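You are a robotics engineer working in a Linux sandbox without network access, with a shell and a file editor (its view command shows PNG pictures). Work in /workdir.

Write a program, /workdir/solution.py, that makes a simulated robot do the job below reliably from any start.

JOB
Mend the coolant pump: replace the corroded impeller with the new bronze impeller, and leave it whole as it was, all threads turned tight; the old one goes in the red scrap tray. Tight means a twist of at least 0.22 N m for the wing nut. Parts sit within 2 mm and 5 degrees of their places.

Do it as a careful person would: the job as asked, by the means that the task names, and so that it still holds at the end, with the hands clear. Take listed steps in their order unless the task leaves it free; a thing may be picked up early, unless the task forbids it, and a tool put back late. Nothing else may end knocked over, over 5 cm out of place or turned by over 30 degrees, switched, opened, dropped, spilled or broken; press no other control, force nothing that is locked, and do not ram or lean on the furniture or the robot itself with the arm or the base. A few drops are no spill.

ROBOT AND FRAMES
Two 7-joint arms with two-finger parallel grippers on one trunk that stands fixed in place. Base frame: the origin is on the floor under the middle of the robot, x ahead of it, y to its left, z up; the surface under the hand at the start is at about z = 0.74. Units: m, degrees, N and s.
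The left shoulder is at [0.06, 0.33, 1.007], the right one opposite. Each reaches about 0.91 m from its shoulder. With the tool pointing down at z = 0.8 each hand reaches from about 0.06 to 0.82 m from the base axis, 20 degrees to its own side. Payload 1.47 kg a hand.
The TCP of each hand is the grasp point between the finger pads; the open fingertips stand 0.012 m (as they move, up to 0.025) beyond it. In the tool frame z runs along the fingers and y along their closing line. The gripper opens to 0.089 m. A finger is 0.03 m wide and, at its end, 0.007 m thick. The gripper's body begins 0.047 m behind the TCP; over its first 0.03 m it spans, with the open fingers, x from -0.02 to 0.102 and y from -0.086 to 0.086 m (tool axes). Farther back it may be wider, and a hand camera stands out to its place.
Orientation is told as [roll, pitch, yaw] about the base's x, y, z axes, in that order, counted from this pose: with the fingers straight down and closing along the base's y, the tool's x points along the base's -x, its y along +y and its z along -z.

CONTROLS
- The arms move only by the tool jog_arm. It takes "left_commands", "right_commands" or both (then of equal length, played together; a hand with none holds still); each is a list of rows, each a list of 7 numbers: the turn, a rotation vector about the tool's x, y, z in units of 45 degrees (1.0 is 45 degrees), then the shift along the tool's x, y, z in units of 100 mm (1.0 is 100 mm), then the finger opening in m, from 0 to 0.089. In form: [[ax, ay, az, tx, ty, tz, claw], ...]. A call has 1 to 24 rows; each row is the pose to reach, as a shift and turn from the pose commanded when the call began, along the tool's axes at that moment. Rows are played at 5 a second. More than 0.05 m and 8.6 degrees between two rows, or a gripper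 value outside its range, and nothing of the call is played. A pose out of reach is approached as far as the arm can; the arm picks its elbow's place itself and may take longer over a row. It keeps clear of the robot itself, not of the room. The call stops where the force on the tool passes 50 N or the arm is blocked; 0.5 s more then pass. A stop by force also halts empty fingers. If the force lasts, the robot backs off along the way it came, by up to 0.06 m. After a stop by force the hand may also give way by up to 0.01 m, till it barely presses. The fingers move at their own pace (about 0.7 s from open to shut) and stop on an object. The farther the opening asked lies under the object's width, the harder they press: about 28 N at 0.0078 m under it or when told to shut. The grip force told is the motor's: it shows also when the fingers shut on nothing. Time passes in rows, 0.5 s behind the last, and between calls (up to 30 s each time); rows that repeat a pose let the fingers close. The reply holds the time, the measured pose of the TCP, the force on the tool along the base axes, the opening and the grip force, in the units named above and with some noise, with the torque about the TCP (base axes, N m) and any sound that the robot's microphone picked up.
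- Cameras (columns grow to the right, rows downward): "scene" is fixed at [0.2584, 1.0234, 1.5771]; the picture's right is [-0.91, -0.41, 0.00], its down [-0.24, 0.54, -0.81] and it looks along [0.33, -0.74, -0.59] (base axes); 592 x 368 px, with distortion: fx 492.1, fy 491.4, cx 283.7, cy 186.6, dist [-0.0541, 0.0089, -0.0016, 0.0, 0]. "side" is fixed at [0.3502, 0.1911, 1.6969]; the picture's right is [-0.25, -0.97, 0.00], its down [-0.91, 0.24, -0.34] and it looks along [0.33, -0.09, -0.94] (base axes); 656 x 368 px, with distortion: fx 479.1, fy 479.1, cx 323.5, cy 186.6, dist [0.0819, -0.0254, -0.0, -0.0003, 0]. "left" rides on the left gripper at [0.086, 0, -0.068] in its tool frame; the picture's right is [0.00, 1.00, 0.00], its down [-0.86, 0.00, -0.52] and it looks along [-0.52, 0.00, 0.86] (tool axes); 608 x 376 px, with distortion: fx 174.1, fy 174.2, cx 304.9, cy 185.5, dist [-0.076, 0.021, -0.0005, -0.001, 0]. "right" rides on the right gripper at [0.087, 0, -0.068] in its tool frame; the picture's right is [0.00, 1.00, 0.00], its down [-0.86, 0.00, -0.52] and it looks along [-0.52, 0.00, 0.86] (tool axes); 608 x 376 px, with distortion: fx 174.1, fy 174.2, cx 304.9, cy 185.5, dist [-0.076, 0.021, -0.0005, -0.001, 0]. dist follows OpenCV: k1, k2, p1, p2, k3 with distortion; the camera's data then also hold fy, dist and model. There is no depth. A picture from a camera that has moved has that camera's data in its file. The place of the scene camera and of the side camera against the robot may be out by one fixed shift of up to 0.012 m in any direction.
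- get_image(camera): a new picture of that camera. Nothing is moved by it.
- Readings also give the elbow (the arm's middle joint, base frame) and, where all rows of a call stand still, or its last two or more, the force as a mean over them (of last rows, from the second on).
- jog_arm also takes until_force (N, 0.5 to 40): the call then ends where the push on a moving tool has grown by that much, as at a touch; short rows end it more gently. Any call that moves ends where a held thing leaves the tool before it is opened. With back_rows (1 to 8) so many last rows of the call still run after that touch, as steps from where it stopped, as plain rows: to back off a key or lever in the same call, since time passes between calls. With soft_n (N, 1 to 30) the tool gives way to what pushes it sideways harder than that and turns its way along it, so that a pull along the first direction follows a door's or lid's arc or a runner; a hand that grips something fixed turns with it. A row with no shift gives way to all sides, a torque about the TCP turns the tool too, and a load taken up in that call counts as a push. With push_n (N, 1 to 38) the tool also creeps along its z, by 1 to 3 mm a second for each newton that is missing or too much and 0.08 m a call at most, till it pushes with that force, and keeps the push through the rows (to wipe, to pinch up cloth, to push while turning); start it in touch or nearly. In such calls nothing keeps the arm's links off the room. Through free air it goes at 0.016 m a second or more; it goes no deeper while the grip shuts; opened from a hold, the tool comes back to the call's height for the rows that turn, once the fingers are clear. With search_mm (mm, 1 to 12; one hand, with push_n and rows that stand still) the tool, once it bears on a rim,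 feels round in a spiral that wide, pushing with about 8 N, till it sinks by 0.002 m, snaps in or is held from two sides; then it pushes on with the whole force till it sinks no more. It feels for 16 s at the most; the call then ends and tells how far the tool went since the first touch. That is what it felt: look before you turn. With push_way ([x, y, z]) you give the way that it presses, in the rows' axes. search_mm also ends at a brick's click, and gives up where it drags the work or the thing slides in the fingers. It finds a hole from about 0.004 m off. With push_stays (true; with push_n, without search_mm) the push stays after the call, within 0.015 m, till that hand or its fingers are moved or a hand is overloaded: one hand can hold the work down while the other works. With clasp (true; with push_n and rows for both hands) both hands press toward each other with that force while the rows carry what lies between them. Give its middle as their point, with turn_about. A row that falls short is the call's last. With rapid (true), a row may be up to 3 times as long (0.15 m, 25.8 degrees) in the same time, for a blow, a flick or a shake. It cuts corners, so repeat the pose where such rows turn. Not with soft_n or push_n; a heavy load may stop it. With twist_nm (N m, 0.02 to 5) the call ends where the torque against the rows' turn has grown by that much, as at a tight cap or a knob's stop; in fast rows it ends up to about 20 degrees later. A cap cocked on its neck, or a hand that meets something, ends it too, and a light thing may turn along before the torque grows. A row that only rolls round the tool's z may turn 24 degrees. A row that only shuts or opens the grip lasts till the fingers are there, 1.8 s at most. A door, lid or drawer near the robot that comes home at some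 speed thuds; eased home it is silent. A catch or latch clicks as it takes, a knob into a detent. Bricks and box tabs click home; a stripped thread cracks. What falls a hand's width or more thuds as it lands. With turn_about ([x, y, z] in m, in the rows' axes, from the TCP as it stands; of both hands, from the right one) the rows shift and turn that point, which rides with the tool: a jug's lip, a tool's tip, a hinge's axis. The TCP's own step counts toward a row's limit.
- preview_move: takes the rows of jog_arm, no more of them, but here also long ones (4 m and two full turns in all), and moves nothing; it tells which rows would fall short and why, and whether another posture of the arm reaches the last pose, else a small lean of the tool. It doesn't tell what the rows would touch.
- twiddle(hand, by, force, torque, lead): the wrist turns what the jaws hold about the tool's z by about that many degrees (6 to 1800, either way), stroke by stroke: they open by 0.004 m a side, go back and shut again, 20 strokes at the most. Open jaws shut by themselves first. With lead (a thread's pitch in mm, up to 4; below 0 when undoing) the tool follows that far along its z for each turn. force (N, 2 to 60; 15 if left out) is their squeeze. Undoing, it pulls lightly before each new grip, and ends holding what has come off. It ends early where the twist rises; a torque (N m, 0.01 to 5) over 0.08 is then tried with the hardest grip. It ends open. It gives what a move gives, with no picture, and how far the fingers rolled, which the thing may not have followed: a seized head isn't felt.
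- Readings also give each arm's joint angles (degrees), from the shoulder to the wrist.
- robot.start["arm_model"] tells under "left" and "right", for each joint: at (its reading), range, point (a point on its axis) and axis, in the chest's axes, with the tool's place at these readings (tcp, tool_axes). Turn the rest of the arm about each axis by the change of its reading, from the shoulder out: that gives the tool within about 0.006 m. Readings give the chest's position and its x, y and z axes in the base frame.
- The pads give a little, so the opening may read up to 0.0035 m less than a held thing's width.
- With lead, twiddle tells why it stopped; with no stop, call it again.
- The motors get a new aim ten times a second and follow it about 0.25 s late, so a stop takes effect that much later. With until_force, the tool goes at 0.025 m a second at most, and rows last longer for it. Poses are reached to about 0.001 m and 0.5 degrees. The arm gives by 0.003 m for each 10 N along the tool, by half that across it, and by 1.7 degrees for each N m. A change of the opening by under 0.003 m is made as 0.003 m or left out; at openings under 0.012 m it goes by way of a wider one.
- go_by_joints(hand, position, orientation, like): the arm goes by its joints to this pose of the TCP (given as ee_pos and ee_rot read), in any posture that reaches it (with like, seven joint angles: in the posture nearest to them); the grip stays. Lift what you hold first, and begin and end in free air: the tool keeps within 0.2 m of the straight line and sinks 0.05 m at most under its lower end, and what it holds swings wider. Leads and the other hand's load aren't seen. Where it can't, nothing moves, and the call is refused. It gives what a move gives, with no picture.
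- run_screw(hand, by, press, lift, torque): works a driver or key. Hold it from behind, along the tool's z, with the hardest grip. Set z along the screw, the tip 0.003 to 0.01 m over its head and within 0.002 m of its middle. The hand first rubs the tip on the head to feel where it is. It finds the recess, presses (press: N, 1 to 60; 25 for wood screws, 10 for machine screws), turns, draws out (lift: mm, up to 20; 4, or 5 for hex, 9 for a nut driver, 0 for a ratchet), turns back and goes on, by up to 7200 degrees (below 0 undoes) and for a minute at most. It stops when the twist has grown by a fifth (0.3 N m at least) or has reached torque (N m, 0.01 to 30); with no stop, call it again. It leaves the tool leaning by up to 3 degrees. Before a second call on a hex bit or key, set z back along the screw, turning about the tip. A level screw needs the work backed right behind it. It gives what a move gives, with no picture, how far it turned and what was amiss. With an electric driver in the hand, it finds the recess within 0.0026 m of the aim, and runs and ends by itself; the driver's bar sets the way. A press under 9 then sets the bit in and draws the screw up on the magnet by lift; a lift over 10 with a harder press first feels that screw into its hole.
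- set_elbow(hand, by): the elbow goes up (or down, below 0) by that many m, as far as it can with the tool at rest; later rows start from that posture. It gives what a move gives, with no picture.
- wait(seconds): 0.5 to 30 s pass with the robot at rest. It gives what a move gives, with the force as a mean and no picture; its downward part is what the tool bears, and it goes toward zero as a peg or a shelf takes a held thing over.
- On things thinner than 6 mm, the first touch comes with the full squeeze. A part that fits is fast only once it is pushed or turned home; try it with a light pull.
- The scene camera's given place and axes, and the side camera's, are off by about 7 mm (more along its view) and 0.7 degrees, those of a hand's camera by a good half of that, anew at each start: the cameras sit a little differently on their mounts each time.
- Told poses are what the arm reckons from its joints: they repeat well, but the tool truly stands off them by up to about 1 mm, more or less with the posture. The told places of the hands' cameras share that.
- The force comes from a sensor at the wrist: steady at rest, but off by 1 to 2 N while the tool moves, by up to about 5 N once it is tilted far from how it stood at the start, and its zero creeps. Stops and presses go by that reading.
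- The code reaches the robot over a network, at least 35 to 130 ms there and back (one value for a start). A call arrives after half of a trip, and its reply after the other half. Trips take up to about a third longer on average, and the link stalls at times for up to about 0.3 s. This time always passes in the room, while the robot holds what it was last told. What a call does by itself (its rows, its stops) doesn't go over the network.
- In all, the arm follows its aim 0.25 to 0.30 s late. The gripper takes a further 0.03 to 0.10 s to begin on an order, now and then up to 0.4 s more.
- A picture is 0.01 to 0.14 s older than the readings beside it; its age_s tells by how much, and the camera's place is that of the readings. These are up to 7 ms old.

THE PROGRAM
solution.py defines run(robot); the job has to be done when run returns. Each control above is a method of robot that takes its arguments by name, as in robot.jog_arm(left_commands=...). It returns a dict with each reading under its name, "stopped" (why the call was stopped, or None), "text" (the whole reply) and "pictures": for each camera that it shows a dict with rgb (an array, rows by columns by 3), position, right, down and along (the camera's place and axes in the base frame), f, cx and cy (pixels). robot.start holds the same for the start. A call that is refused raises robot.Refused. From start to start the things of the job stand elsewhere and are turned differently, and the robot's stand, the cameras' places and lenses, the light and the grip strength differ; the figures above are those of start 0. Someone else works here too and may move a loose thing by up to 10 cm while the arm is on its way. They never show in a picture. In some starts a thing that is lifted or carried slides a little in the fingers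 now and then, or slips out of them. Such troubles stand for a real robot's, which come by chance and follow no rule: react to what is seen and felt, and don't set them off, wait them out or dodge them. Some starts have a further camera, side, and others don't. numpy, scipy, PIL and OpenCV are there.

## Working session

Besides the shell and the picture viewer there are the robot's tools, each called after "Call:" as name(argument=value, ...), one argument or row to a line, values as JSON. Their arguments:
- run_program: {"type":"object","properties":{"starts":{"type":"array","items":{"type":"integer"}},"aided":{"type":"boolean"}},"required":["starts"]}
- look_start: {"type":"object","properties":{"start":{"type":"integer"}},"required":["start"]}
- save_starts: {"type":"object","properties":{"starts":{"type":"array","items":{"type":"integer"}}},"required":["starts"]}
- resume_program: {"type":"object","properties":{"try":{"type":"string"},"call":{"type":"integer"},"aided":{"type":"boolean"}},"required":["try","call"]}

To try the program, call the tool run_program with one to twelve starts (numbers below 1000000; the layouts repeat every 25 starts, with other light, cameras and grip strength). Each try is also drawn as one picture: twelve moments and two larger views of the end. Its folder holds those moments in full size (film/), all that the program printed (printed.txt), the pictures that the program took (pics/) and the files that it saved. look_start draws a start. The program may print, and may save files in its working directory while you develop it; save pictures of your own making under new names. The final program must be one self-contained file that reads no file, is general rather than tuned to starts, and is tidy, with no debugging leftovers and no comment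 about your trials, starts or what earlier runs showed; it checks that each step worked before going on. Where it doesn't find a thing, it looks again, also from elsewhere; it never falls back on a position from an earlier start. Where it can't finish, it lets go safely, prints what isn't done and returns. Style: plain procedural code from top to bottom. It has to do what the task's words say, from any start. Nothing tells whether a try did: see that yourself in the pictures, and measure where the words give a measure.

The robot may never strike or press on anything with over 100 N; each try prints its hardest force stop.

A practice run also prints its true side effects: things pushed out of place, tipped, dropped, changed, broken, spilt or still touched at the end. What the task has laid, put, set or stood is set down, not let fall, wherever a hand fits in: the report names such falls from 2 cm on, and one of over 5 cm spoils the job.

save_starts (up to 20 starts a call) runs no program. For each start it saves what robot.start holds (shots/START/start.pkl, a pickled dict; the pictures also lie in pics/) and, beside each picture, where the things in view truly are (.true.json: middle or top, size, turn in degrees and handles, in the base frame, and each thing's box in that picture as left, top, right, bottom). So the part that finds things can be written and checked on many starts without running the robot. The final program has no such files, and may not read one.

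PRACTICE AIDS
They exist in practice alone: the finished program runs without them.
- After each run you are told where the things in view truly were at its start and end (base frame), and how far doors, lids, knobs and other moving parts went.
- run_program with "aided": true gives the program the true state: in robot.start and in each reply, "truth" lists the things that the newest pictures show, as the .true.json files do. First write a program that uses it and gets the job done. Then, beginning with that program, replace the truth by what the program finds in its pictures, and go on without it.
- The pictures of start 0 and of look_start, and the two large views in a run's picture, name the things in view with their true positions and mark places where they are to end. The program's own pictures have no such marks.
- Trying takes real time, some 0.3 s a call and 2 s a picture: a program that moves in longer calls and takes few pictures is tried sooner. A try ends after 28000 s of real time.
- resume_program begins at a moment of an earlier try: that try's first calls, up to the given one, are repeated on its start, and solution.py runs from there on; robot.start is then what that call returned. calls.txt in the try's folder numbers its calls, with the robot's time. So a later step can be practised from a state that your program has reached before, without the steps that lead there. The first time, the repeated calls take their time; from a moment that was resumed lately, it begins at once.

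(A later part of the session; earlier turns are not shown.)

```bash
cd /workdir; sed -n 430,860p solution.py
```

```text
                total += np.tanh(np.einsum("snc,nc->sn", step, edges[:, 6:9]) / 20).sum(1)
                count += len(edges)
        if total.max() / count > best_score:
            best, best_score = turned + [*shifts[total.argmax()], 0, 0, 0], total.max() / count
    return best


def match_edges(view, shape, pose, others, reach):
    """For each visible edge point: its place on the shape, the nearest fitting edge, its normal and a weight."""
    edges, _, pixels, across = outline(view, shape, pose, others)
    if not len(edges):
        return edges[:, :3], pixels, across, np.zeros(0)
    offsets = np.arange(-reach - 1, reach + 1.01, 0.25)
    lines = pixels[:, None] + offsets[:, None] * across[:, None]
    colours = np.mean([sample(view["image"], lines + side * across[:, None, ::-1] * [1, -1], cv2.INTER_CUBIC)
                       for side in (-0.7, 0, 0.7)], 0)
    profile = np.einsum("nsc,nc->ns", colours, edges[:, 6:9])
    slope, offsets = (profile[:, :-6] - profile[:, 6:]) / 1.5, offsets[4:-4]
    before, here, after = slope[:, :-2], slope[:, 1:-1], slope[:, 2:]
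    peaks = (here >= before) & (here > after) & (here > 2.5)
    pick = np.arange(len(edges)), np.argmax(peaks * here * np.exp(-0.5 * (offsets / reach) ** 2), 1)
    bend = np.minimum(before[pick] - 2 * here[pick] + after[pick], -1e-6)
    offset = offsets[pick[1]] + 0.25 * np.clip(0.5 * (before[pick] - after[pick]) / bend, -1, 1) - 0.17
    return edges[:, :3], pixels + offset[:, None] * across, across, peaks[pick] * np.minimum(1, here[pick] / 12)


NARROW, MEDIUM, WIDE = (2, 1.5, 1.5), (4, 3, 2, 2, 1.5), (8, 5, 3, 2, 2, 1.5)     # pixels searched, round by round


def fit(views, shape, pose, slack, others=(), reaches=MEDIUM, calibrate=None):
    """Pull a pose onto the edges in the views; slack tells how sure each of its six numbers is.

    With calibrate, the mount of that camera is adjusted too. Returns the pose and the share of edge points
    that agree with it.
    """
    prior, sigma = np.array(pose, float), np.array(slack, float)
    if calibrate:
        prior, sigma = np.append(prior, np.zeros(6)), np.append(sigma, [0.004] * 3 + [0.008] * 3)
    values = np.append(pose, mount[calibrate]) if calibrate else prior.copy()

    def misses(guess):
        if calibrate:
            mount[calibrate] = guess[6:]
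        return np.concatenate([np.sum((project(view, placed(points, guess[:6])) - found) * across, 1)
                               for view, (points, found, across, _) in zip(views, matches)])

    for reach in reaches:
        matches = [match_edges(view, shape, values[:6], others, reach) for view in views]
        strength = np.concatenate([match[3] for match in matches])
        miss = misses(values)
        slopes = np.stack([(misses(values + nudge * 1e-3) - miss) * 1e3 for nudge in np.diag(sigma)], 1)
        change = np.zeros(len(values))
        for _ in range(8):
            weight = 4 * strength / (1 + ((miss + slopes @ change) / (0.2 * reach)) ** 2)
            change = np.linalg.solve(slopes.T @ (slopes * weight[:, None]) + np.eye(len(values)),
                                     -slopes.T @ (weight * miss) - (values - prior) / sigma)
        values = values + change * sigma
        miss = misses(values)
    return values[:6], np.sum((strength > 0) & (np.abs(miss) < 0.7)) / max(len(miss), 0.3 * len(shape["edges"]))


CELL = 0.004
GRID = np.stack(np.meshgrid(np.arange(0.28, 0.96, CELL), np.arange(-0.56, 0.56, CELL), indexing="ij"), -1)


def paint_map(view, level):
    """The bench from above, as the view shows it at a height over the top: a mask for each kind of paint."""
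    points = np.dstack([GRID, np.full(GRID.shape[:2], state["table"] + level)])
    seen = in_sight(view, points)
    colours = sample(view["image"], project(view, points))
    if not seen.any():
        seen[0, 0] = True
    levels = colours[seen].sum(1)
    bench = np.median(colours[seen][levels <= np.percentile(levels, 60)], 0)
    red, green, blue = np.moveaxis(colours / np.maximum(bench, 1), -1, 0) + 0.02
    grey = (red + green + blue) / 3
    vivid = 1 - np.minimum(np.minimum(red, green), blue) / np.maximum(np.maximum(red, green), blue)
    masks = dict(teal=(green > 1.35 * red) & (green > blue),
                 red=(red > 1.9 * green) & (green < 1.3 * blue) & (red > 0.8),
                 bronze=(red > 1.15 * green) & (green > 1.35 * blue) & (red > 1.05),
                 brown=(red > 1.1 * green) & (green > 1.07 * blue) & (red < 1.7),
                 light=(vivid < 0.18) & (grey > 1.45),
                 bench=(vivid < 0.15) & (grey > 0.65) & (grey < 1.3))
    return {name: mask & seen for name, mask in masks.items()} | {"seen": seen}


def share(mask, inner, outer):
    """For each cell, the share of the ring round it that the mask covers."""
    reach = int(outer / CELL)
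    distance = CELL * np.hypot(*np.mgrid[-reach:reach + 1, -reach:reach + 1])
    kernel = ((distance >= inner) & (distance <= outer)).astype(np.float32)
    return cv2.filter2D(mask.astype(np.float32), -1, kernel / kernel.sum(), borderType=cv2.BORDER_CONSTANT)


def patch_map(view, paint, radius, level):
    """For each cell, how much the view shows a patch of that paint and size there."""
    masks, outside = paint_map(view, level), 1.2 * radius
    return share(masks[paint], 0, 0.85 * radius) - share(masks[paint] | masks["light"], outside, outside + 0.025)


def blobs(view, shape, allowed=True):
    """Places on the bench where the view shows a patch like the shape, the likeliest first."""
    score, places = patch_map(view, shape["paint"], shape["radius"], shape["level"]) * allowed, []
    while len(places) < 5 and score.max() > 0.08:
        places.append(GRID[np.unravel_index(score.argmax(), score.shape)])
        score[np.linalg.norm(GRID - places[-1], axis=-1) < 1.5 * shape["radius"]] = 0
    return places


def leaning_guesses(views, shape, near):
    """Poses that lean every way, round the point in space near a pose at which the views agree on the shape's disc."""
    levels, allowed = np.arange(0.004, 0.1, 0.006), np.linalg.norm(GRID - near[:2], axis=-1) < 0.15
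    scores = [allowed * sum(patch_map(view, shape["paint"], shape["disc"], level) for view in views)
              for level in levels]
    level, row, column = np.unravel_index(np.argmax(scores), np.shape(scores))
    middles = [pose_of(*GRID[row, column], state["table"] + levels[level], near[3], by * direction)
               for by, count in ((0, 1), (15, 6), (30, 10), (45, 12), (60, 12)) for direction in directions(count)]
    return [mounted(pose_of(0, 0, -shape["level"]), middle) for middle in middles]


# --------------------------------------------------------------------------------------------- handling
# A part is a dict with its shape, its last known pose, its axis in the pump, "loose" (False while it is on
# its shaft or studs), "in_hand" (its pose in the fingers), "blocked" (yaws at which the fingers met something)
# and "fallen" (the hand that has to look for it, from a slip until it is found again).

HOVER = 0.035                   # height at which a part is brought over the place where it is to stand

parts = {}                      # by name; the nuts by the number of their stud
pump = {}                       # by hand: the pose of the pump as that hand has measured it


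def is_nut(part):
    return part["shape"]["name"] == NUT["name"]


def is_lying(part):
    return is_nut(part) and part["shape"] is not NUT


def seat_of(hand, part):
    return mounted(pose_of(*part["axis"], part["shape"]["seat"]), pump[hand])


def obstacles(without=None):
    """Upright cylinders (x, y, radius, top) for all that stands on the bench."""
    body = [(0, 0, 0.057, IMPELLER_SEAT), *[(0.025, y, 0.016, COVER_SEAT) for y in np.linspace(-0.105, -0.05, 6)],
            *[(x, y, 0.007, COVER_SEAT) for x, y in 0.051 * directions(30)],
            *[(x, y, 0.014, COVER_SEAT) for x, y in STUDS], *[(x, y, 0.007, STUD_TOP) for x, y in STUDS],
            *[(x, y, 0.016, PLATE_TOP) for x, y in polygon(box(-0.06, 0.06, -0.07, 0.07), 0, RED, 9, 0)[:, :2]],
            *[(x, y, 0.009, 0.017) for x, y in box(-0.061, 0.061, -0.071, 0.071)]]
    rim = polygon(box(-0.07, 0.07, -0.07, 0.07), 0, RED, 8, 0)
    things = [(body, pump[state["main"]]), ([(x, y, 0.01, TRAY_RIM) for x, y in rim[:, :2]], parts["tray"]["pose"])]
    for part in parts.values():
        shape = part["shape"]
        if part is not without and shape is not TRAY:
            whole = [(0, 0, shape["radius"], shape["height"])]
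            things.append((np.delete(shape["solids"], 3, 1) if shape is COVER else whole, part["pose"]))
    return np.array([(*placed(np.array([x, y, 0]), pose)[:2], radius, pose[2] + top)
                     for solids, pose in things for x, y, radius, top in solids])


def clearance(pose, opening, solids):
    """The least gap between the gripper at a pose and the cylinders."""
    fingers = [(x, side * (opening / 2 + out), z) for x in (-0.015, 0, 0.015) for side in (1, -1)
               for z, out in ((0, 0), (0, 0.008), (0.02, 0.012), (0.04, 0.024), (0.06, 0.034))]
    knuckles = [(x, y, 0.072) for x in (-0.025, 0, 0.025) for y in np.linspace(-0.086, 0.086, 11)]
    camera = [(x, y, 0.072) for x in np.linspace(-0.105, -0.04, 5) for y in np.linspace(-0.035, 0.035, 5)]
    points = placed(np.array(fingers + knuckles + camera), pose)[:, None]
    beside = np.linalg.norm(points[..., :2] - solids[:, :2], axis=-1) - solids[:, 2]
    return np.maximum(beside, points[..., 2] - solids[:, 3]).min(initial=1)


def holds(hand, part):
    least, most = part["shape"]["width"]
    return grip[hand] == 0 and least < reading(hand, "opening") < most


def confirm_hold(hand, part):
    if not holds(hand, part):
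        raise Mishap(f"the {part['shape']['name']} slipped out of the fingers")


def travel(hand, pose, opening=None, part=None):
    """Go up, across and down to a pose, over all that stands in between, with the part if one is held."""
    start, solids = aim[hand], obstacles(part)
    reach = part["shape"]["radius"] if part else 0.0
    hang = part["shape"]["grip_height"] + reach * np.sin(np.radians(tilt(part["pose"]))) if part else 0.0
    path = np.linspace(start[:2], pose[:2], 40)[:, None]
    near = np.linalg.norm(path - solids[:, :2], axis=-1).min(0) - solids[:, 2] < max(reach, 0.055) + 0.015
    height = max(start[2], pose[2], state["table"] + 0.06, *(solids[near, 3] + hang + 0.015))
    legs = [(within_reach(hand, at_height(start, height)), None)] if height > start[2] + 0.002 else []
    legs += [(within_reach(hand, at_height(pose, height)), opening)]
    legs += [(pose, opening)] if height > pose[2] + 1e-4 else []
    for end, leg_opening in legs:
        arrived = move(hand, end, step=0.025, turn=14) if part else move(hand, end, leg_opening, turn=22)
        if part:
            confirm_hold(hand, part)
        if not arrived and state["reply"]["stopped"]:
            raise Mishap(f"the {hand} arm was stopped on its way")


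def rest(hand):
    home = stance(hand, (0.3, 0.4 * SIDE[hand]), state["table"] + 0.26, 40)
    if apart(aim[hand], home) > 0.01:
        height = max(aim[hand][2], state["table"] + 0.17)
        if height > aim[hand][2]:
            move(hand, within_reach(hand, at_height(aim[hand], height)))
        move(hand, home, turn=22)
    for rise in np.linspace(0, 0.1, 6):
        if wrist_flipped(hand):
            go_by_joints(hand, raised(home, rise), state["robot"].start[f"{hand}_joint angles"])


def use(hand):
    """Get the other arm out of the way, and this one ready."""
    rest("left" if hand == "right" else "right")
    if wrist_flipped(hand):
        rest(hand)
    return hand


def yaw_steps(shape):
    return np.arange(-shape["period"] / 2, shape["period"] / 2, np.clip(0.25 / shape["radius"], 3, 10))


def mistaken(views, part, shape, pose):
    """Whether what the views show in that form and pose is something else that looks like the part."""
    if is_nut(part):
        local = carried(pose, pump[state["main"]], np.zeros(6))
        return all(np.abs(local[:3]) < [0.075, 0.085, 0.005]) or any(
            other is not part and is_nut(other) and np.linalg.norm(other["pose"][:3] - pose[:3]) < 0.014
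            for other in parts.values())
    if shape is NEW_IMPELLER or shape is OLD_IMPELLER:
        disc = np.linalg.norm(GRID - pose[:2], axis=-1) < 0.035
        maps = [paint_map(view, pose[2] + 0.01 - state["table"]) for view in views]
        bronze, seen = (sum(masks[name][disc].sum() for masks in maps) for name in ("bronze", "seen"))
        return (bronze > 0.15 * seen) != (shape is NEW_IMPELLER)
    return False


def adopt(views, part, guesses, span, slack, others=()):
    """Give the part the form and pose that the views show best near the guesses. Tells whether they show it."""
    best = 0
    for shape, guess in guesses:
        pose = scan(views, shape, guess, span, yaw_steps(shape), others)
        pose, agreement = fit(views, shape, pose, slack, others, WIDE if slack[4] > 1 else MEDIUM)
        if is_nut(part):
            pose, agreement = pose_of(*pose[:4]), agreement - 0.003 * tilt(pose)
        if agreement > max(best, shape["least"]) and not mistaken(views, part, shape, pose):
            best = agreement
            part.update(shape=shape, pose=pose)
    return best > 0


def recognise(views, part, within, others=()):
    """Look for a part as it was last seen, else on the bench at most so far from there."""
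    shape, last = part["shape"], part["pose"]
    places = [last[:2]]
    for view in views:
        allowed = np.linalg.norm(GRID - last[:2], axis=-1) < within
        if is_nut(part):
            allowed &= share(paint_map(view, shape["level"])["bench"], 0.026, 0.04) > 0.45
            allowed &= np.linalg.norm(GRID - view["position"][:2], axis=-1) < 0.25
        places += [new for new in blobs(view, shape, allowed) if all(apart(new, known) > 0.01 for known in places)]
    guesses = [pose_of(*place, state["table"], last[3]) for place in places]
    if last[2] > state["table"] + 0.003 or tilt(last) > 3:
        guesses.insert(0, last)
    span, slack = max(0.016, 0.4 * shape["radius"]), [0.01, 0.01, shape["rise"], 5, 0.3, 0.3]
    forms = forms_of(shape) if len(views) > 1 else [shape]
    return any(adopt(views, part, [(form, guess) for form in forms], span, slack, others) for guess in guesses)


def look_round(hand, place, height):
    views = []
    for roll in (60, 175, 290):
        travel(hand, stance(hand, place, height, roll), 0.08)
        settle(hand)
        views.append(look(hand))
    return views


def look_closely(hand, part):
    """Three views of where the part is thought to be, from so high that it may lie on all that stands there."""
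    shape, place, solids = part["shape"], part["pose"], obstacles(part)
    near = np.linalg.norm(solids[:, :2] - place[:2], axis=1) - solids[:, 2] < 0.075
    floor = max([state["table"] + 0.04, place[2], *solids[near, 3]])
    return look_round(hand, place, floor + max(shape["height"], 0.8 * shape["radius"]) + 0.003)


def locate(hand, part):
    """Find a loose part from where the hand is, else from places round about. Tells whether it had kept its place."""
    last = part["pose"]
    settle(hand)
    if recognise([look(hand)], part, 0.03 if is_nut(part) else 0.16):
        return apart(part["pose"], last) < 0.012 and abs(part["pose"][3] - last[3]) < 8
    inward = pump[hand][:2] - [0.15, 0] - last[:2]
    for way, height, within in ((0, 0.14, 0.16), (0.3, 0.2, 1), (0.6, 0.2, 1), (1, 0.2, 1)):
        if recognise(look_round(hand, last[:2] + way * inward, state["table"] + height), part, within):
            return False
    raise Trouble(f"the {part['shape']['name']} is nowhere to be seen")


def seen_on_seat(views, hand, part):
    """Look for a part on its shaft or studs, at any height there, and note how it stands."""
    shape, seat = forms_of(part["shape"])[0], seat_of(hand, part)
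    others = [(COVER, raised(pump[hand], COVER_SEAT))] * is_nut(part)
    rises = np.arange(-THREAD * is_nut(part), shape["entry"] - 0.002, 0.00375)
    guesses = [scan(views, shape, raised(seat, rise), 0, yaw_steps(shape), others) for rise in rises]
    fits = [fit(views, shape, guess, [0.0004, 0.0004, 0.002, 5, 1, 1], others, NARROW) for guess in guesses]
    pose, agreement = max(fits, key=lambda result: result[1])
    seen = agreement > 0.42 and not mistaken(views, part, shape, pose)
    if seen:
        part.update(shape=shape, pose=pose, loose=False)
    return seen


def find_fallen(hand, part):
    """Look where a part has come to rest, also leaning or on other things, until a view from above bears that out."""
    part["fallen"] = hand
    for attempt in range(6):
        last, views = part["pose"], look_closely(use(hand), part)
        forms, span = forms_of(part["shape"]), 0.03 if is_nut(part) else 0.012
        if is_nut(part):
            levels = [0, PLATE_TOP, NUT_SEAT] if apart(last, pump[hand]) < 0.15 else [0]
            guesses = [(form, pose_of(*last[:2], state["table"] + level, last[3]))
                       for form in forms for level in levels]
        else:
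            guesses = [(form, guess) for form in forms for guess in leaning_guesses(views, form, last)]
        part.update(pose=guesses[0][1], loose=True)
        seated = apart(last, seat_of(hand, part)) < 0.09 and seen_on_seat(views, hand, part)
        if seated or adopt(views, part, guesses, span, [0.006, 0.006, 0.006, 5, 8, 8]):
            if apart(part["pose"], last) < 0.015:
                part["fallen"] = None
                return
        elif (attempt or is_nut(part)) and not recognise(views, part, 0.25):
            locate(hand, part)
    raise Trouble(f"the {part['shape']['name']} cannot be made out")


def plan_grip(part, target, period):
    """The hand, and its poses at the part and at the target, that lean least and keep clear of all else.

    The part may arrive turned by any multiple of period. The hand only leans about its closing line, so the
    part stays upright in it. A nut is taken askew only where there is no other way; it turns as the fingers shut.
    """
    shape, pose, solids = part["shape"], part["pose"], np.vstack([obstacles(part), (0, 0, 2, state["table"])])
    best, best_cost = None, np.inf

    def tool(part_pose, yaw, pitch):
        relative = np.radians(yaw - part_pose[3])
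        lean = pitch * np.sin(relative), -pitch * np.cos(relative)
        height = shape["grip_height"] + 0.015 * abs(np.sin(np.radians(pitch)))
        return mounted(pose_of(0, 0, height, yaw - part_pose[3], lean), part_pose)

    def cost(hand, tool_pose, foot, lift):
        roll = roll_of(hand, tool_pose)
        if not ROLL_RANGE[0] - 0.5 <= roll <= ROLL_RANGE[1] + 0.5:
            return np.inf
        if stretch(hand, raised(tool_pose, lift)) > LONGEST_STRETCH:
            return np.inf
        footing = np.abs(solids[:, 3] - foot + 0.006) <= 0.009
        gap = clearance(tool_pose, shape["opening"], solids[~footing])
        if gap < -0.006:
            return np.inf
        return 4000 * max(0, 0.006 - gap) + 300 * max(0, 0.015 - gap) + 0.01 * min(roll, 400 - roll)

    rolls = np.arange(ROLL_RANGE[0], ROLL_RANGE[1] + 1, 10)
    for pitch in sorted(np.arange(-26, 25, 2), key=abs):
        for hand in SIDE:
            yaws = bearing(hand, pose) + SIDE[hand] * rolls
            for yaw in [*set(nearest_angle(pose[3], yaws, shape["period"])), *yaws] if is_nut(part) else yaws:
                skew = abs(nearest_angle(pose[3], yaw, shape["period"]) - yaw) * is_nut(part)
                total = abs(pitch) + (hand != state["main"]) * shape["other_hand"] + (skew > 1) * (30 + skew / 4)
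                total += 25 * sum(abs(nearest_angle(blocked, yaw) - yaw) < 15 for blocked in part.get("blocked", ()))
                if total >= best_cost:
                    continue
                start = tool(pose, yaw, pitch)
                total += cost(hand, start, pose[2], 0.005 if part["loose"] else shape["entry"] + 0.003)
                turns = nearest_angle(target[3] - pose[3], bearing(hand, target) + SIDE[hand] * rolls - yaw, period)
                for turn in set(turns) if total < best_cost else ():
                    end = tool(pose_of(*target[:3], pose[3] + turn, target[4:]), yaw + turn, pitch)
                    end_cost = cost(hand, end, target[2], shape["entry"] + 0.006)
                    if total + end_cost < best_cost:
                        best, best_cost = (hand, start, end), total + end_cost
    return best


def drawn_back(pose, part, gap):
    """The pose of a hand, shifted along the part's axis until the fingertips stand a gap over its top."""
    axis = rotation(part["pose"])[:, 2]
    return pose + [*(part["shape"]["height"] + gap - (pose[:3] - part["pose"][:3]) @ axis) * axis, 0, 0, 0]


def pick_up(part, target, period):
    """Grip a part and lift it clear. Returns the hand and the target, turned as the plan has it."""
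    shape = part["shape"]
    for _ in range(6):
        plan = plan_grip(part, target, period)
        if not plan:
            raise Trouble(f"the {shape['name']} cannot be gripped where it lies")
        hand, start, end = plan
        planned = part["pose"]
        travel(use(hand), within_reach(hand, drawn_back(start, part, 0.02)), shape["opening"])
        if not part["loose"] or is_lying(part):
            settle(hand)
            break
        if locate(hand, part):
            break
        if is_lying(part):
            raise Mishap("a wing nut has toppled")
    else:
        raise Mishap(f"the {shape['name']} does not stay in one place")
    shift = part["pose"] - planned
    start = start + [*shift[:3], shift[3] * is_nut(part), 0, 0]
    move(hand, within_reach(hand, drawn_back(start, part, 0.008)))
    if not move(hand, start, step=0.005, until_force=6) and aim[hand][2] > start[2] + 0.003:
        part.setdefault("blocked", []).append(start[3])
        raise Mishap(f"the fingers met something beside the {shape['name']}")
    set_fingers(hand, 0.0)
    if not holds(hand, part):
        raise Mishap(f"the grip missed the {shape['name']}")
    if shape is NUT:
        part["pose"][3] = nearest_angle(start[3], part["pose"][3], 180)
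    part["in_hand"] = carried(part["pose"], measured(hand), np.zeros(6)) * [1, 0, 1, 1, 1, 1]
    state["held"] = hand, part
    draw = 0.005 if part["loose"] else shape["entry"] + 0.003
    if not move(hand, raised(start, draw), step=0.003, until_force=15) and holds(hand, part):
        raise Mishap(f"the {shape['name']} does not come off")
    part.update(loose=True, blocked=[])
    confirm_hold(hand, part)
    move(hand, within_reach(hand, raised(start, HOVER)), step=0.02)
```

```bash
cd /workdir; sed -n 860,1277p solution.py
```

```text
    move(hand, within_reach(hand, raised(start, HOVER)), step=0.02)
    confirm_hold(hand, part)
    return hand, pose_of(*target[:3], nearest_angle(target[3], part["pose"][3] + end[3] - start[3], period), target[4:])


def tool_for(part, target):
    """The pose of the hand that puts the held part at the target."""
    return carried(np.zeros(6), part["in_hand"], target)


def check_grip(hand, part):
    """Look whether the held part has slid in the fingers; a nut mirrors too much there to tell. Returns the view."""
    settle(hand)
    confirm_hold(hand, part)
    view = look(hand)
    if not is_nut(part):
        expected = mounted(part["in_hand"], view["hand"])
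        fits = [fit([view], part["shape"], raised(expected, -slide), [0.003, 0.003, 0.003, 4, 4, 4], reaches=WIDE)
                for slide in (0, 0.005, 0.01)]
        pose, agreement = max(fits, key=lambda result: result[1])
        points = part["shape"]["edges"][:, :3]
        if agreement > 0.4 and np.abs(placed(points, pose) - placed(points, expected)).max() > 0.0024:
            part["in_hand"] = carried(pose, view["hand"], np.zeros(6))
    return view


def release(hand, part):
    """Open the fingers and draw them back. The part stays where the hand has it."""
    part["pose"] = mounted(part["in_hand"], measured(hand))
    set_fingers(hand, part["shape"]["opening"])
    state["held"] = None
    move(hand, within_reach(hand, at_height(aim[hand], part["pose"][2] + part["shape"]["height"] + 0.02)))


def set_down(hand, part, target):
    """From close above, lower the held part until it bears on the level place at target, and let go."""
    touched = not move(hand, tool_for(part, raised(target, 0.01)), step=0.005, until_force=6) or lower(hand, 0.022)
    confirm_hold(hand, part)
    if not touched or mounted(part["in_hand"], measured(hand))[2] > target[2] + 0.008:
        state["bare"] &= np.linalg.norm(GRID - target[:2], axis=-1) > 0.04
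        raise Mishap(f"the {part['shape']['name']} found no level footing")
    release(hand, part)


def free_spot(part, hand, tipping=False):
    """A bare piece of bench near the pump where the hand can set the part down; tipped over, it needs more room."""
    shape, centre = part["shape"], pump[hand]
    room = cv2.distanceTransform(np.pad(state["bare"], 1).astype(np.uint8), cv2.DIST_L2, 5)[1:-1, 1:-1] * CELL
    for x, y, radius, top in obstacles(part):
        tall = 0.03 if top > state["table"] + 0.05 else 0.0
        room = np.minimum(room, np.linalg.norm(GRID - [x, y], axis=-1) - radius - tall)
    lack = np.maximum(0, max(shape["radius"], 0.07 if tipping else 0.035) + 0.025 - room)
    span = np.linalg.norm(GRID - shoulder(hand)[:2], axis=-1)
    cost = 30 * lack + np.linalg.norm(GRID - centre[:2], axis=-1) + 2 * np.maximum(0, GRID[..., 0] - centre[0] + 0.1)
    cost += 10 * (np.maximum(0, span - 0.64) + np.maximum(0, (0.52 if tipping else 0.36) - span))
    return pose_of(*GRID[np.unravel_index(cost.argmin(), cost.shape)], state["table"], part["pose"][3])


def stand_up(nut):
    """Take a lying nut by its wing tips, tip the hand over until the nut hangs upright, and set it down so."""
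    hand, _ = pick_up(nut, free_spot(nut, state["main"]), 10)
    spot = free_spot(nut, hand, tipping=True)
    above = pose_of(*spot[:2], state["table"] + 0.045, bearing(hand, spot) + SIDE[hand] * 180)
    travel(hand, mounted(pose_of(0, 0, 0, 0, nut["shape"]["tip"]), above), part=nut)
    lower(hand, 0.045)
    release(hand, nut)
    rest(hand)
    find_fallen(hand, nut)
    if is_lying(nut):
        raise Mishap("a wing nut does not stand yet")


def recover():
    """After a mishap: set down what is still held, open the fingers and get them clear."""
    if state["held"]:
        hand, part = state["held"]
        move(hand, aim[hand], hold=1)
        if holds(hand, part) and part["loose"]:
            spot = free_spot(part, hand)
            spot[3] = mounted(part["in_hand"], aim[hand])[3] + bearing(hand, spot) - bearing(hand, aim[hand])
            travel(hand, within_reach(hand, tool_for(part, raised(spot, HOVER))), part=part)
            check_grip(hand, part)
            lower(hand, HOVER + 0.02, step=0.002)
            confirm_hold(hand, part)
            release(hand, part)
        elif not holds(hand, part):
            part.update(pose=at_height(mounted(part["in_hand"], aim[hand]), state["table"]), loose=True, fallen=hand)
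        state["held"] = None
    for hand in SIDE:
        if aim[hand][2] < state["table"] + 0.12:
            set_fingers(hand, min(0.089, max(reading(hand, "opening") + 0.012, 0.046)))
            move(hand, within_reach(hand, at_height(aim[hand], state["table"] + 0.13)), step=0.02)


def persist(step, *arguments):
    """Carry out a step, beginning it again after a mishap."""
    for attempt in range(12):
        try:
            if attempt:
                recover()
            for part in parts.values():
                if part.get("fallen") or is_lying(part):
                    find_fallen(part.get("fallen") or hand_on_side(part["pose"]), part)
                if is_lying(part):
                    stand_up(part)
            return step(*arguments)
        except (Mishap, state["robot"].Refused) as mishap:
            print(f"{mishap}; trying again")
    raise Trouble("too many attempts went wrong")


def push_home(hand, part, seat):
    """Carry the held part over its shaft or studs, lower it, feeling for the way on if it stops short, and let go."""
    def home():
        confirm_hold(hand, part)
        pose = mounted(part["in_hand"], measured(hand))
        return pose[2] < seat[2] + min(0.0035, entry / 3) and apart(pose, seat) < 0.006

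    entry = part["shape"]["entry"]
    travel(hand, tool_for(part, raised(seat, entry + 0.008)), part=part)
    for _ in range(2):
        check_grip(hand, part)
        move(hand, tool_for(part, raised(seat, entry + 0.005)), step=0.01)
        touched = lower(hand, entry + 0.01, force=5, step=0.0015)
        if touched and not home():
            down = tool_frame(aim[hand])[1].T @ [0, 0, -1]
            move(hand, aim[hand], hold=1, push_n=6 if is_nut(part) else 12, search_mm=5, push_way=down.tolist())
        if touched and home():
            release(hand, part)
            return
        move(hand, at_height(aim[hand], tool_for(part, raised(seat, entry + 0.008))[2]), step=0.005)
    raise Mishap(f"the {part['shape']['name']} does not go home")


# ------------------------------------------------------------------------------------------------- nuts
# The fingers stand a little apart on both sides of the hub and push the wings round like a fork.
# A nut is "doubtful" while it is not known how far down its thread it is, and "snug" once it bears on the cover.

FORK, STROKE_RANGE = 0.021, (45.0, 305.0)
WING_LAG, PINCH_LAG = 30.0, 21.0        # how far the forked and the shut fingers turn before they meet the wings
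OVERRUN = 12.0                          # how far a brisk stroke carries a nut on after the twist has stopped it
TIGHT = 0.4                             # the twist that a nut has to bear, well over the 0.22 N m asked for


def holds_hub(hand):
    return 0.0125 < reading(hand, "opening") < 0.0195


def stud_pose(hand, nut, height):
    return mounted(pose_of(*nut["axis"], height, np.degrees(np.arctan2(nut["axis"][1], nut["axis"][0]))), pump[hand])


def fork_pose(hand, nut, yaw, deeper=0.0):
    pose = within_reach(hand, stud_pose(hand, nut, NUT_SEAT + 0.02) * [1, 1, 1, 0, 0, 0])
    pose[2:4] = pose[2] - 0.007 - deeper + 0.02 * np.sin(np.radians(tilt(pose))), yaw
    pose[:3] -= 0.008 * rotation(pose)[:, 2]
    return pose


def stroke_start(hand, nut, way):
    """The yaw along the wings from which the wrist can turn farthest that way, and the yaw where it must stop."""
    first, last = sorted(bearing(hand, nut["pose"]) + SIDE[hand] * np.array(STROKE_RANGE), reverse=way < 0)
    start = nearest_angle(nut["pose"][3], first + 90 * way, 180)
    return start, last


def straddle(hand, nut, way, deeper=0.0):
    pose = fork_pose(hand, nut, stroke_start(hand, nut, way)[0], deeper)
    travel(hand, within_reach(hand, raised(pose, 0.032)), NUT["opening"])
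    settle(hand)
    if not move(hand, pose, step=0.006, until_force=6) and aim[hand][2] > pose[2] + 0.003:
        raise Mishap("the fingers met something beside a wing nut")


def spin(hand, nut, angle, twist):
    """Turn a straddled nut (anticlockwise above 0) in strokes, and let go. Tells whether the twist stopped it."""
    way, goal, free = int(np.sign(angle)), nut["pose"][3] + angle, True
    while free and way * (goal - nut["pose"][3]) > 3:
        start, limit = stroke_start(hand, nut, way)
        by = way * min(way * (goal - nut["pose"][3]), way * (limit - start) - WING_LAG, 180)
        begin, end = fork_pose(hand, nut, start), fork_pose(hand, nut, start + by + way * WING_LAG)
        steps = [(aim[hand], NUT["opening"])] + line(aim[hand], begin, NUT["opening"], 0.04, 23.0)
        steps += [(begin, FORK)] + line(begin, end, FORK, 0.04, 23.0)
        free = follow(hand, steps, rapid=True, twist_nm=twist)
        turned = way * (aim[hand][3] - start) - WING_LAG + (0 if free else OVERRUN)
        nut["pose"][3] += way * np.clip(turned, 0, 180) * (grip[hand] == FORK)
    move(hand, aim[hand] - [0, 0, 0, way * 15, 0, 0])
    set_fingers(hand, NUT["opening"])
    return not free


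def remove_nut(number):
    nut = parts[number]
    if not nut["loose"]:
        hand = use(state["main"])
        if nut["doubtful"] and not seen_on_seat(look_closely(hand, nut), hand, nut):
            nut["fallen"] = hand
            raise Mishap("a wing nut is not on its stud")
        left = (seat_of(hand, nut)[2] - nut["pose"][2]) / THREAD if nut["doubtful"] else 1
        half_turns = np.clip(round(left * HALF_TURNS), 1, HALF_TURNS) + 1
        nut["doubtful"] = True
        straddle(hand, nut, 1)
        lined_up = (bearing(hand, nut["pose"]) + SIDE[hand] * 40 - nut["pose"][3]) % 180
        if spin(hand, nut, 180 * (half_turns - (lined_up > 120)) + lined_up, 1.2):
            raise Mishap("a wing nut turns too hard")
        nut["pose"][2] = seat_of(hand, nut)[2]
    park(number)


def park(name):
    part = parts[name]
    hand, spot = pick_up(part, free_spot(part, state["main"]), 10)
    travel(hand, tool_for(part, raised(spot, HOVER)), part=part)
    check_grip(hand, part)
    set_down(hand, part, spot)


def refit_nut(number):
    """Spin a nut down to just above the cover, which would tip if one nut bore on it alone."""
    nut = parts[number]
    if not nut["loose"]:
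        remove_nut(number)
    hand, seat = pick_up(nut, stud_pose(state["main"], nut, NUT["seat"]), 10)
    if not holds_hub(hand):
        raise Mishap("a wing nut sits askew in the fingers")
    seat[:3] = seat_of(hand, nut)[:3]
    push_home(hand, nut, seat)
    nut["pose"], nut["loose"] = pose_of(*seat[:3], nut["pose"][3]), False
    hand, top = use(state["main"]), nut["pose"][3]
    straddle(hand, nut, -1)
    spin(hand, nut, 55 - 180 * HALF_TURNS, 0.3)
    if top - nut["pose"][3] < 180 * (HALF_TURNS - 2):
        raise Mishap("a wing nut binds on its thread")
    nut["pose"][2], nut["doubtful"] = pump[hand][2] + NUT_SEAT, False


def make_snug(number):
    nut = parts[number]
    if nut["doubtful"]:
        refit_nut(number)
    hand = use(state["main"])
    straddle(hand, nut, -1)
    nut["snug"] = spin(hand, nut, -180 * 4, 0.1)
    if not nut["snug"]:
        nut["doubtful"] = True
        raise Mishap("a wing nut does not take its thread")


def tighten(number):
    """Shut the fingers on a nut, so that its twist can be felt, and turn on in small steps until it is tight."""
    hand, nut = use(state["main"]), parts[number]
    if not nut["snug"]:
        make_snug(number)
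    deeper = nut.get("deeper", 0.0015)
    straddle(hand, nut, -1, deeper)
    start, limit = stroke_start(hand, nut, -1)
    zero = reading(hand, "ft_torque")[2]
    set_fingers(hand, 0.0)
    gripped, twist = holds_hub(hand), 0.0
    while gripped and twist < TIGHT and aim[hand][3] > max(limit - 10, start - 110):
        move(hand, fork_pose(hand, nut, min(aim[hand][3] - 4, start - 12), deeper), hold=1)
        twist = reading(hand, "ft_torque")[2] - zero
    nut["pose"][3] += (aim[hand][3] + PINCH_LAG - start) * gripped
    set_fingers(hand, NUT["opening"])
    if not gripped:
        nut["deeper"] = min(deeper + 0.001, 0.0045)
        seen_on_seat(look_closely(hand, nut), hand, nut)
        raise Mishap("the grip missed a wing nut")
    if twist < TIGHT:
        nut["snug"] = False
        raise Mishap("a wing nut is not tight yet")


# -------------------------------------------------------------------------------------------------- job


def first_sight(views, shape):
    """A rough place for a thing, from the views or else from lookouts over the bench."""
    for view in views:
        yield from blobs(view, shape)[:1]
    for place in ((0.5, 0.1), (0.5, -0.1), (0.5, 0.3), (0.5, -0.3)):
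        hand = use(hand_on_side(place))
        move(hand, stance(hand, place, state["table"] + 0.28, 30), turn=22, hold=1)
        yield from blobs(look(hand), shape)[:2]


def find_pump(views):
    for place in first_sight(views, CLOSED_PUMP):
        hand = use(hand_on_side(place))
        move(hand, stance(hand, place - [0.03, 0], state["table"] + 0.2, 30), 0.06, turn=22, hold=1)
        view = look(hand)
        for spot in blobs(view, CLOSED_PUMP, np.linalg.norm(GRID - place, axis=-1) < 0.1):
            pose = scan([view], CLOSED_PUMP, pose_of(*spot, state["table"]), 0.036, np.arange(-180, 180, 3))
            pose, agreement = fit([view], CLOSED_PUMP, pose, [0.01, 0.01, 0.008, 3, 0.3, 0.3], reaches=WIDE)
            if agreement > 0.55:
                return pose
    raise Trouble("the pump is nowhere to be seen")


def survey_pump(hand, pose):
    """Measure the pump and the mount of the hand's camera from four sides, and the height by touch."""
    use(hand)
    move(hand, stance(hand, pose, max(aim[hand][2], pose[2] + 0.16), 300), 0.06, turn=22)
    views = []
    for roll in (300, 210, 120, 30):
        move(hand, stance(hand, pose, pose[2] + TUBE_TOP + 0.022, roll), turn=22, hold=2)
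        views.append(look(hand))
    mount[hand] = np.zeros(6)
    pose, _ = fit(views, CLOSED_PUMP, pose, [0.01, 0.01, 0.008, 3, 0.15, 0.15], reaches=(8, *WIDE), calibrate=hand)
    start = stance(hand, pose, pose[2] + TUBE_TOP + 0.012, 30)
    move(hand, start, 0.03)
    if not lower(hand, 0.026):
        raise Trouble("the pump is not where the camera shows it")
    pose[2] = aim[hand][2] - TUBE_TOP - 0.012 * np.sin(np.radians(tilt(start)))
    move(hand, raised(start, 0.01))
    pose, agreement = fit(views, CLOSED_PUMP, pose, [0.003, 0.003, 0.0002, 1, 0.1, 0.1], reaches=WIDE, calibrate=hand)
    if agreement < 0.55:
        raise Trouble("the pump does not look as expected")
    pump[hand], state["table"] = pose * [1, 1, 1, 1, 0, 0], pose[2]
    return views


def survey():
    views = [view_from(camera, state["reply"]["pictures"][camera])
             for camera in ("left", "right", "side", "scene") if camera in state["reply"]["pictures"]]
    pose = find_pump(views)
    main = state["main"] = hand_on_side(pose)
    survey_pump("left" if main == "right" else "right", pose)
    close_views = survey_pump(main, pose)
    state["bare"] = np.any([paint_map(view, 0)["bench"] for view in views + close_views], 0) & (GRID[..., 0] > 0.33)
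    state["bare"] = share(state["bare"], 0, 0.009) > 0.7
    for number, stud in enumerate(STUDS):
        seat = mounted(pose_of(*stud, NUT_SEAT), pump[main])
        nut = parts[number] = dict(shape=NUT, axis=stud, pose=seat, loose=False)
        nut["doubtful"] = not seen_on_seat(close_views, main, nut)
    parts["cover"] = dict(shape=COVER, axis=(0, 0), pose=raised(pump[main], COVER_SEAT), loose=False)
    parts["old"] = dict(shape=OLD_IMPELLER, axis=(0, 0), pose=raised(pump[main], IMPELLER_SEAT), loose=False)
    for name, shape in (("tray", TRAY), ("new", NEW_IMPELLER)):
        away = np.linalg.norm(GRID - pose[:2], axis=-1) > 0.1
        places = [place for view in views + close_views for place in blobs(view, shape, away)[:1]]
        place = min(places, key=lambda a: sum(apart(a, b) for b in places)) if places else pose[:2] - [0.15, 0]
        part = parts[name] = dict(shape=shape, axis=(0, 0), pose=pose_of(*place, state["table"]), loose=True)
        if any(recognise([view], part, 0.06) for view in close_views + views[:2]):
            part["pose"][2] = state["table"]


def scrap_old_impeller():
    old, tray = parts["old"], parts["tray"]
    if tray.pop("lost", False):
        locate(use(hand_on_side(tray["pose"])), tray)
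    hand, target = pick_up(old, raised(tray["pose"], TRAY_FLOOR), 10)
    for _ in range(5):
        target[:3] = *tray["pose"][:2], state["table"] + TRAY_FLOOR
        travel(hand, within_reach(hand, tool_for(old, raised(target, TRAY_RIM + 0.012))), part=old)
        view = check_grip(hand, old)
        if not recognise([view], tray, 0.16, [(old["shape"], mounted(old["in_hand"], view["hand"]))]):
            tray["lost"] = True
            raise Mishap("the tray is out of sight")
        if apart(tray["pose"], target) < 0.012:
            break
    else:
        raise Mishap("the tray does not stay in one place")
    target[:2] = tray["pose"][:2]
    set_down(hand, old, target)
    locate(hand, tray)
    if apart(tray["pose"], old["pose"]) > 0.015:
        locate(hand, old)
    if apart(tray["pose"], old["pose"]) > 0.04:
        raise Mishap("the corroded impeller is not in the tray")


def fit_into_pump(name, period):
    def seated(pose):
        return apart(pose, seat) < 0.002 and pose[2] < seat[2] + 0.002 and tilt(pose) < 2

    part = parts[name]
    hand, planned = pick_up(part, seat_of(state["main"], part), period)
    seat = seat_of(hand, part)
    seat[3] = nearest_angle(seat[3], planned[3], period)
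    push_home(hand, part, seat)
    settle(hand)
    pose, agreement = fit([look(hand)], part["shape"], seat, [0.002, 0.002, 0.002, 3, 3, 3])
    if agreement < 0.45 or not seated(pose):
        find_fallen(hand, part)
        if part["loose"] or not seated(part["pose"]):
            raise Mishap(f"the {part['shape']['name']} does not sit right")
    part["pose"], part["loose"] = seat, False


def run(robot):
    state.update(robot=robot, reply=robot.start, table=ROUGH_TABLE, held=None, stopped=set(SIDE))
    for hand in SIDE:
        aim[hand], grip[hand] = measured(hand), 0.089
    nuts = range(len(STUDS))
    to_do = [("find the pump", survey),
             *[("take the wing nuts off", remove_nut, number) for number in nuts],
             ("lift the cover off", park, "cover"),
             ("put the corroded impeller in the scrap tray", scrap_old_impeller),
             ("fit the bronze impeller", fit_into_pump, "new", 60),
             ("put the cover back", fit_into_pump, "cover", 360),
             *[("screw the wing nuts on", refit_nut, number) for number in nuts],
             *[("tighten the wing nuts", make_snug, number) for number in nuts],
             *[("tighten the wing nuts", tighten, number) for number in [*nuts, *nuts]]]
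    try:
        while to_do:
            persist(*to_do[0][1:])
            to_do.pop(0)
        print("The pump is mended.")
    except Trouble as trouble:
        print(f"Stopped because {trouble}. Not done:", "; ".join(dict.fromkeys(step[0] for step in to_do)))
    for _ in range(3):
        try:
            recover()
            for hand in SIDE:
                rest(hand)
            break
        except (Mishap, robot.Refused) as mishap:
            print(mishap)
```

View /workdir/runs/048_start202/film.png

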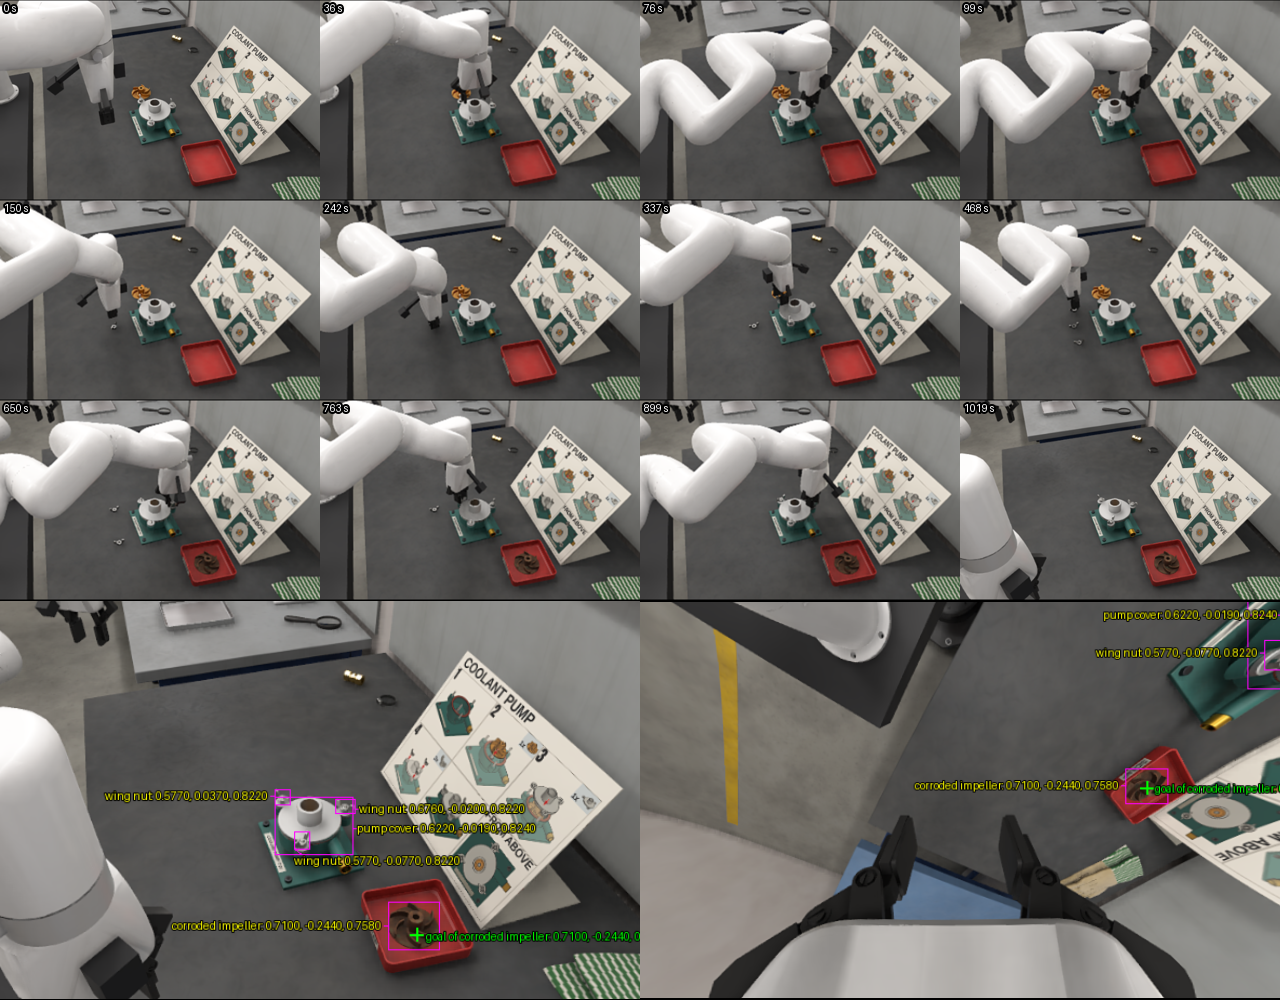

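View /workdir/runs/048_start209/film.png

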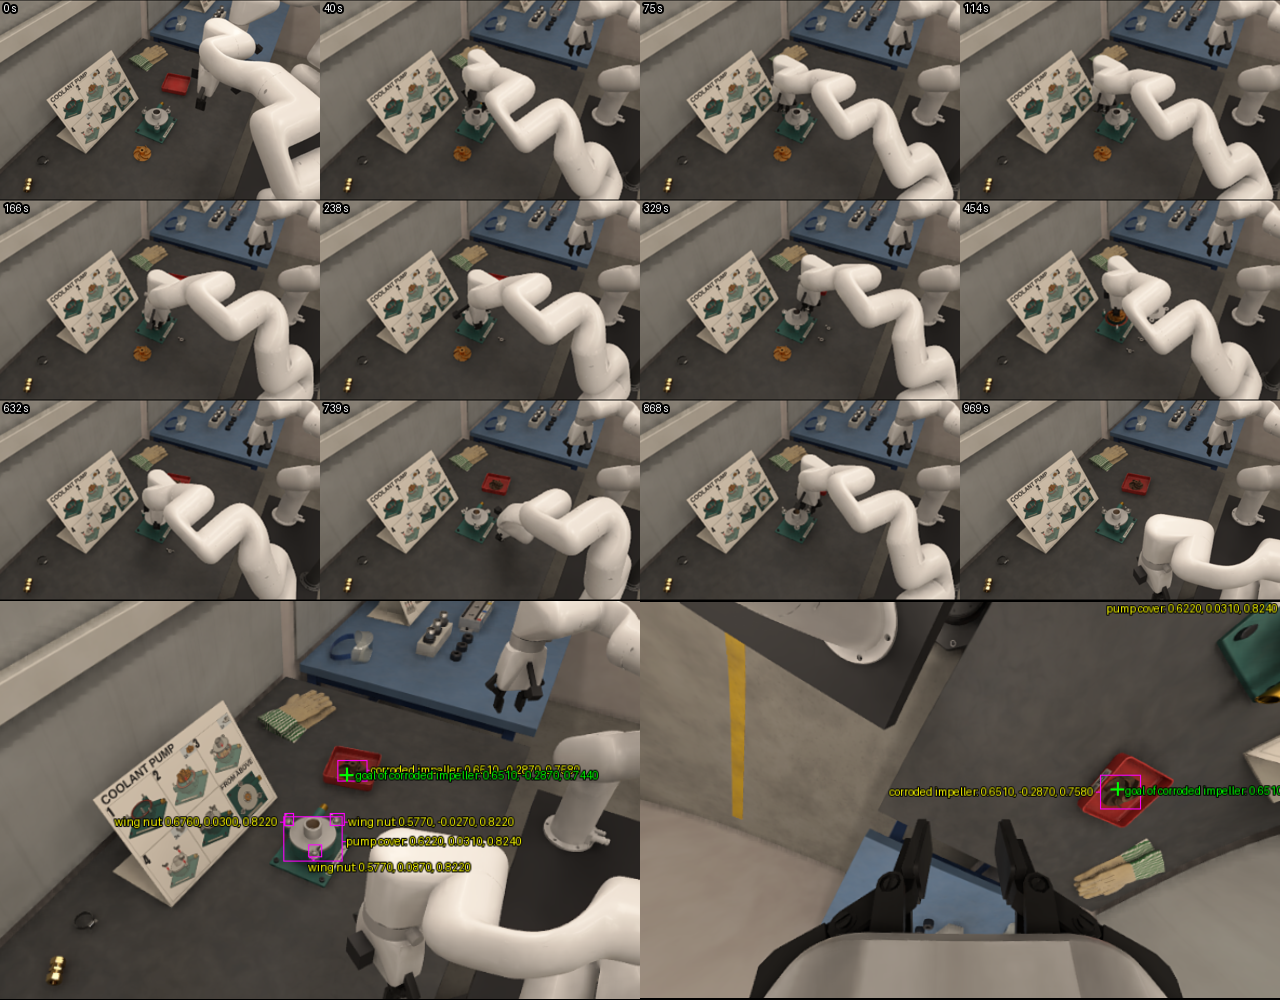

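```bash
cd /workdir; for d in runs/045_start* runs/048_start*; do echo "$d: $(tr '\n' '|' < $d/printed.txt)"; done; cmp solution.py dev/bak9/solution.py && echo unchanged
```

```text
runs/045_start173: the bronze impeller slipped out of the fingers; trying again|The pump is mended.|
runs/045_start174: The pump is mended.|
runs/045_start175: The pump is mended.|
runs/045_start176: The pump is mended.|
runs/045_start177: the bronze impeller slipped out of the fingers; trying again|The pump is mended.|
runs/045_start178: The pump is mended.|
runs/045_start179: The pump is mended.|
runs/045_start180: a wing nut turns too hard; trying again|The pump is mended.|
runs/045_start181: the wing nut slipped out of the fingers; trying again|the bronze impeller does not go home; trying again|the wing nut slipped out of the fingers; trying again|a wing nut does not stand yet; trying again|The pump is mended.|
runs/045_start182: The pump is mended.|
runs/045_start183: The pump is mended.|
runs/045_start184: the wing nut slipped out of the fingers; trying again|a wing nut does not stand yet; trying again|The pump is mended.|
runs/048_start198: The pump is mended.|
runs/048_start199: the wing nut slipped out of the fingers; trying again|The pump is mended.|
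runs/048_start200: The pump is mended.|
runs/048_start201: The pump is mended.|
runs/048_start202: the wing nut slipped out of the fingers; trying again|the wing nut slipped out of the fingers; trying again|The pump is mended.|
runs/048_start203: The pump is mended.|
runs/048_start204: the wing nut slipped out of the fingers; trying again|The pump is mended.|
runs/048_start205: The pump is mended.|
runs/048_start206: The pump is mended.|
runs/048_start207: The pump is mended.|
runs/048_start208: The pump is mended.|
runs/048_start209: a wing nut sits askew in the fingers; trying again|The pump is mended.|
unchanged
```

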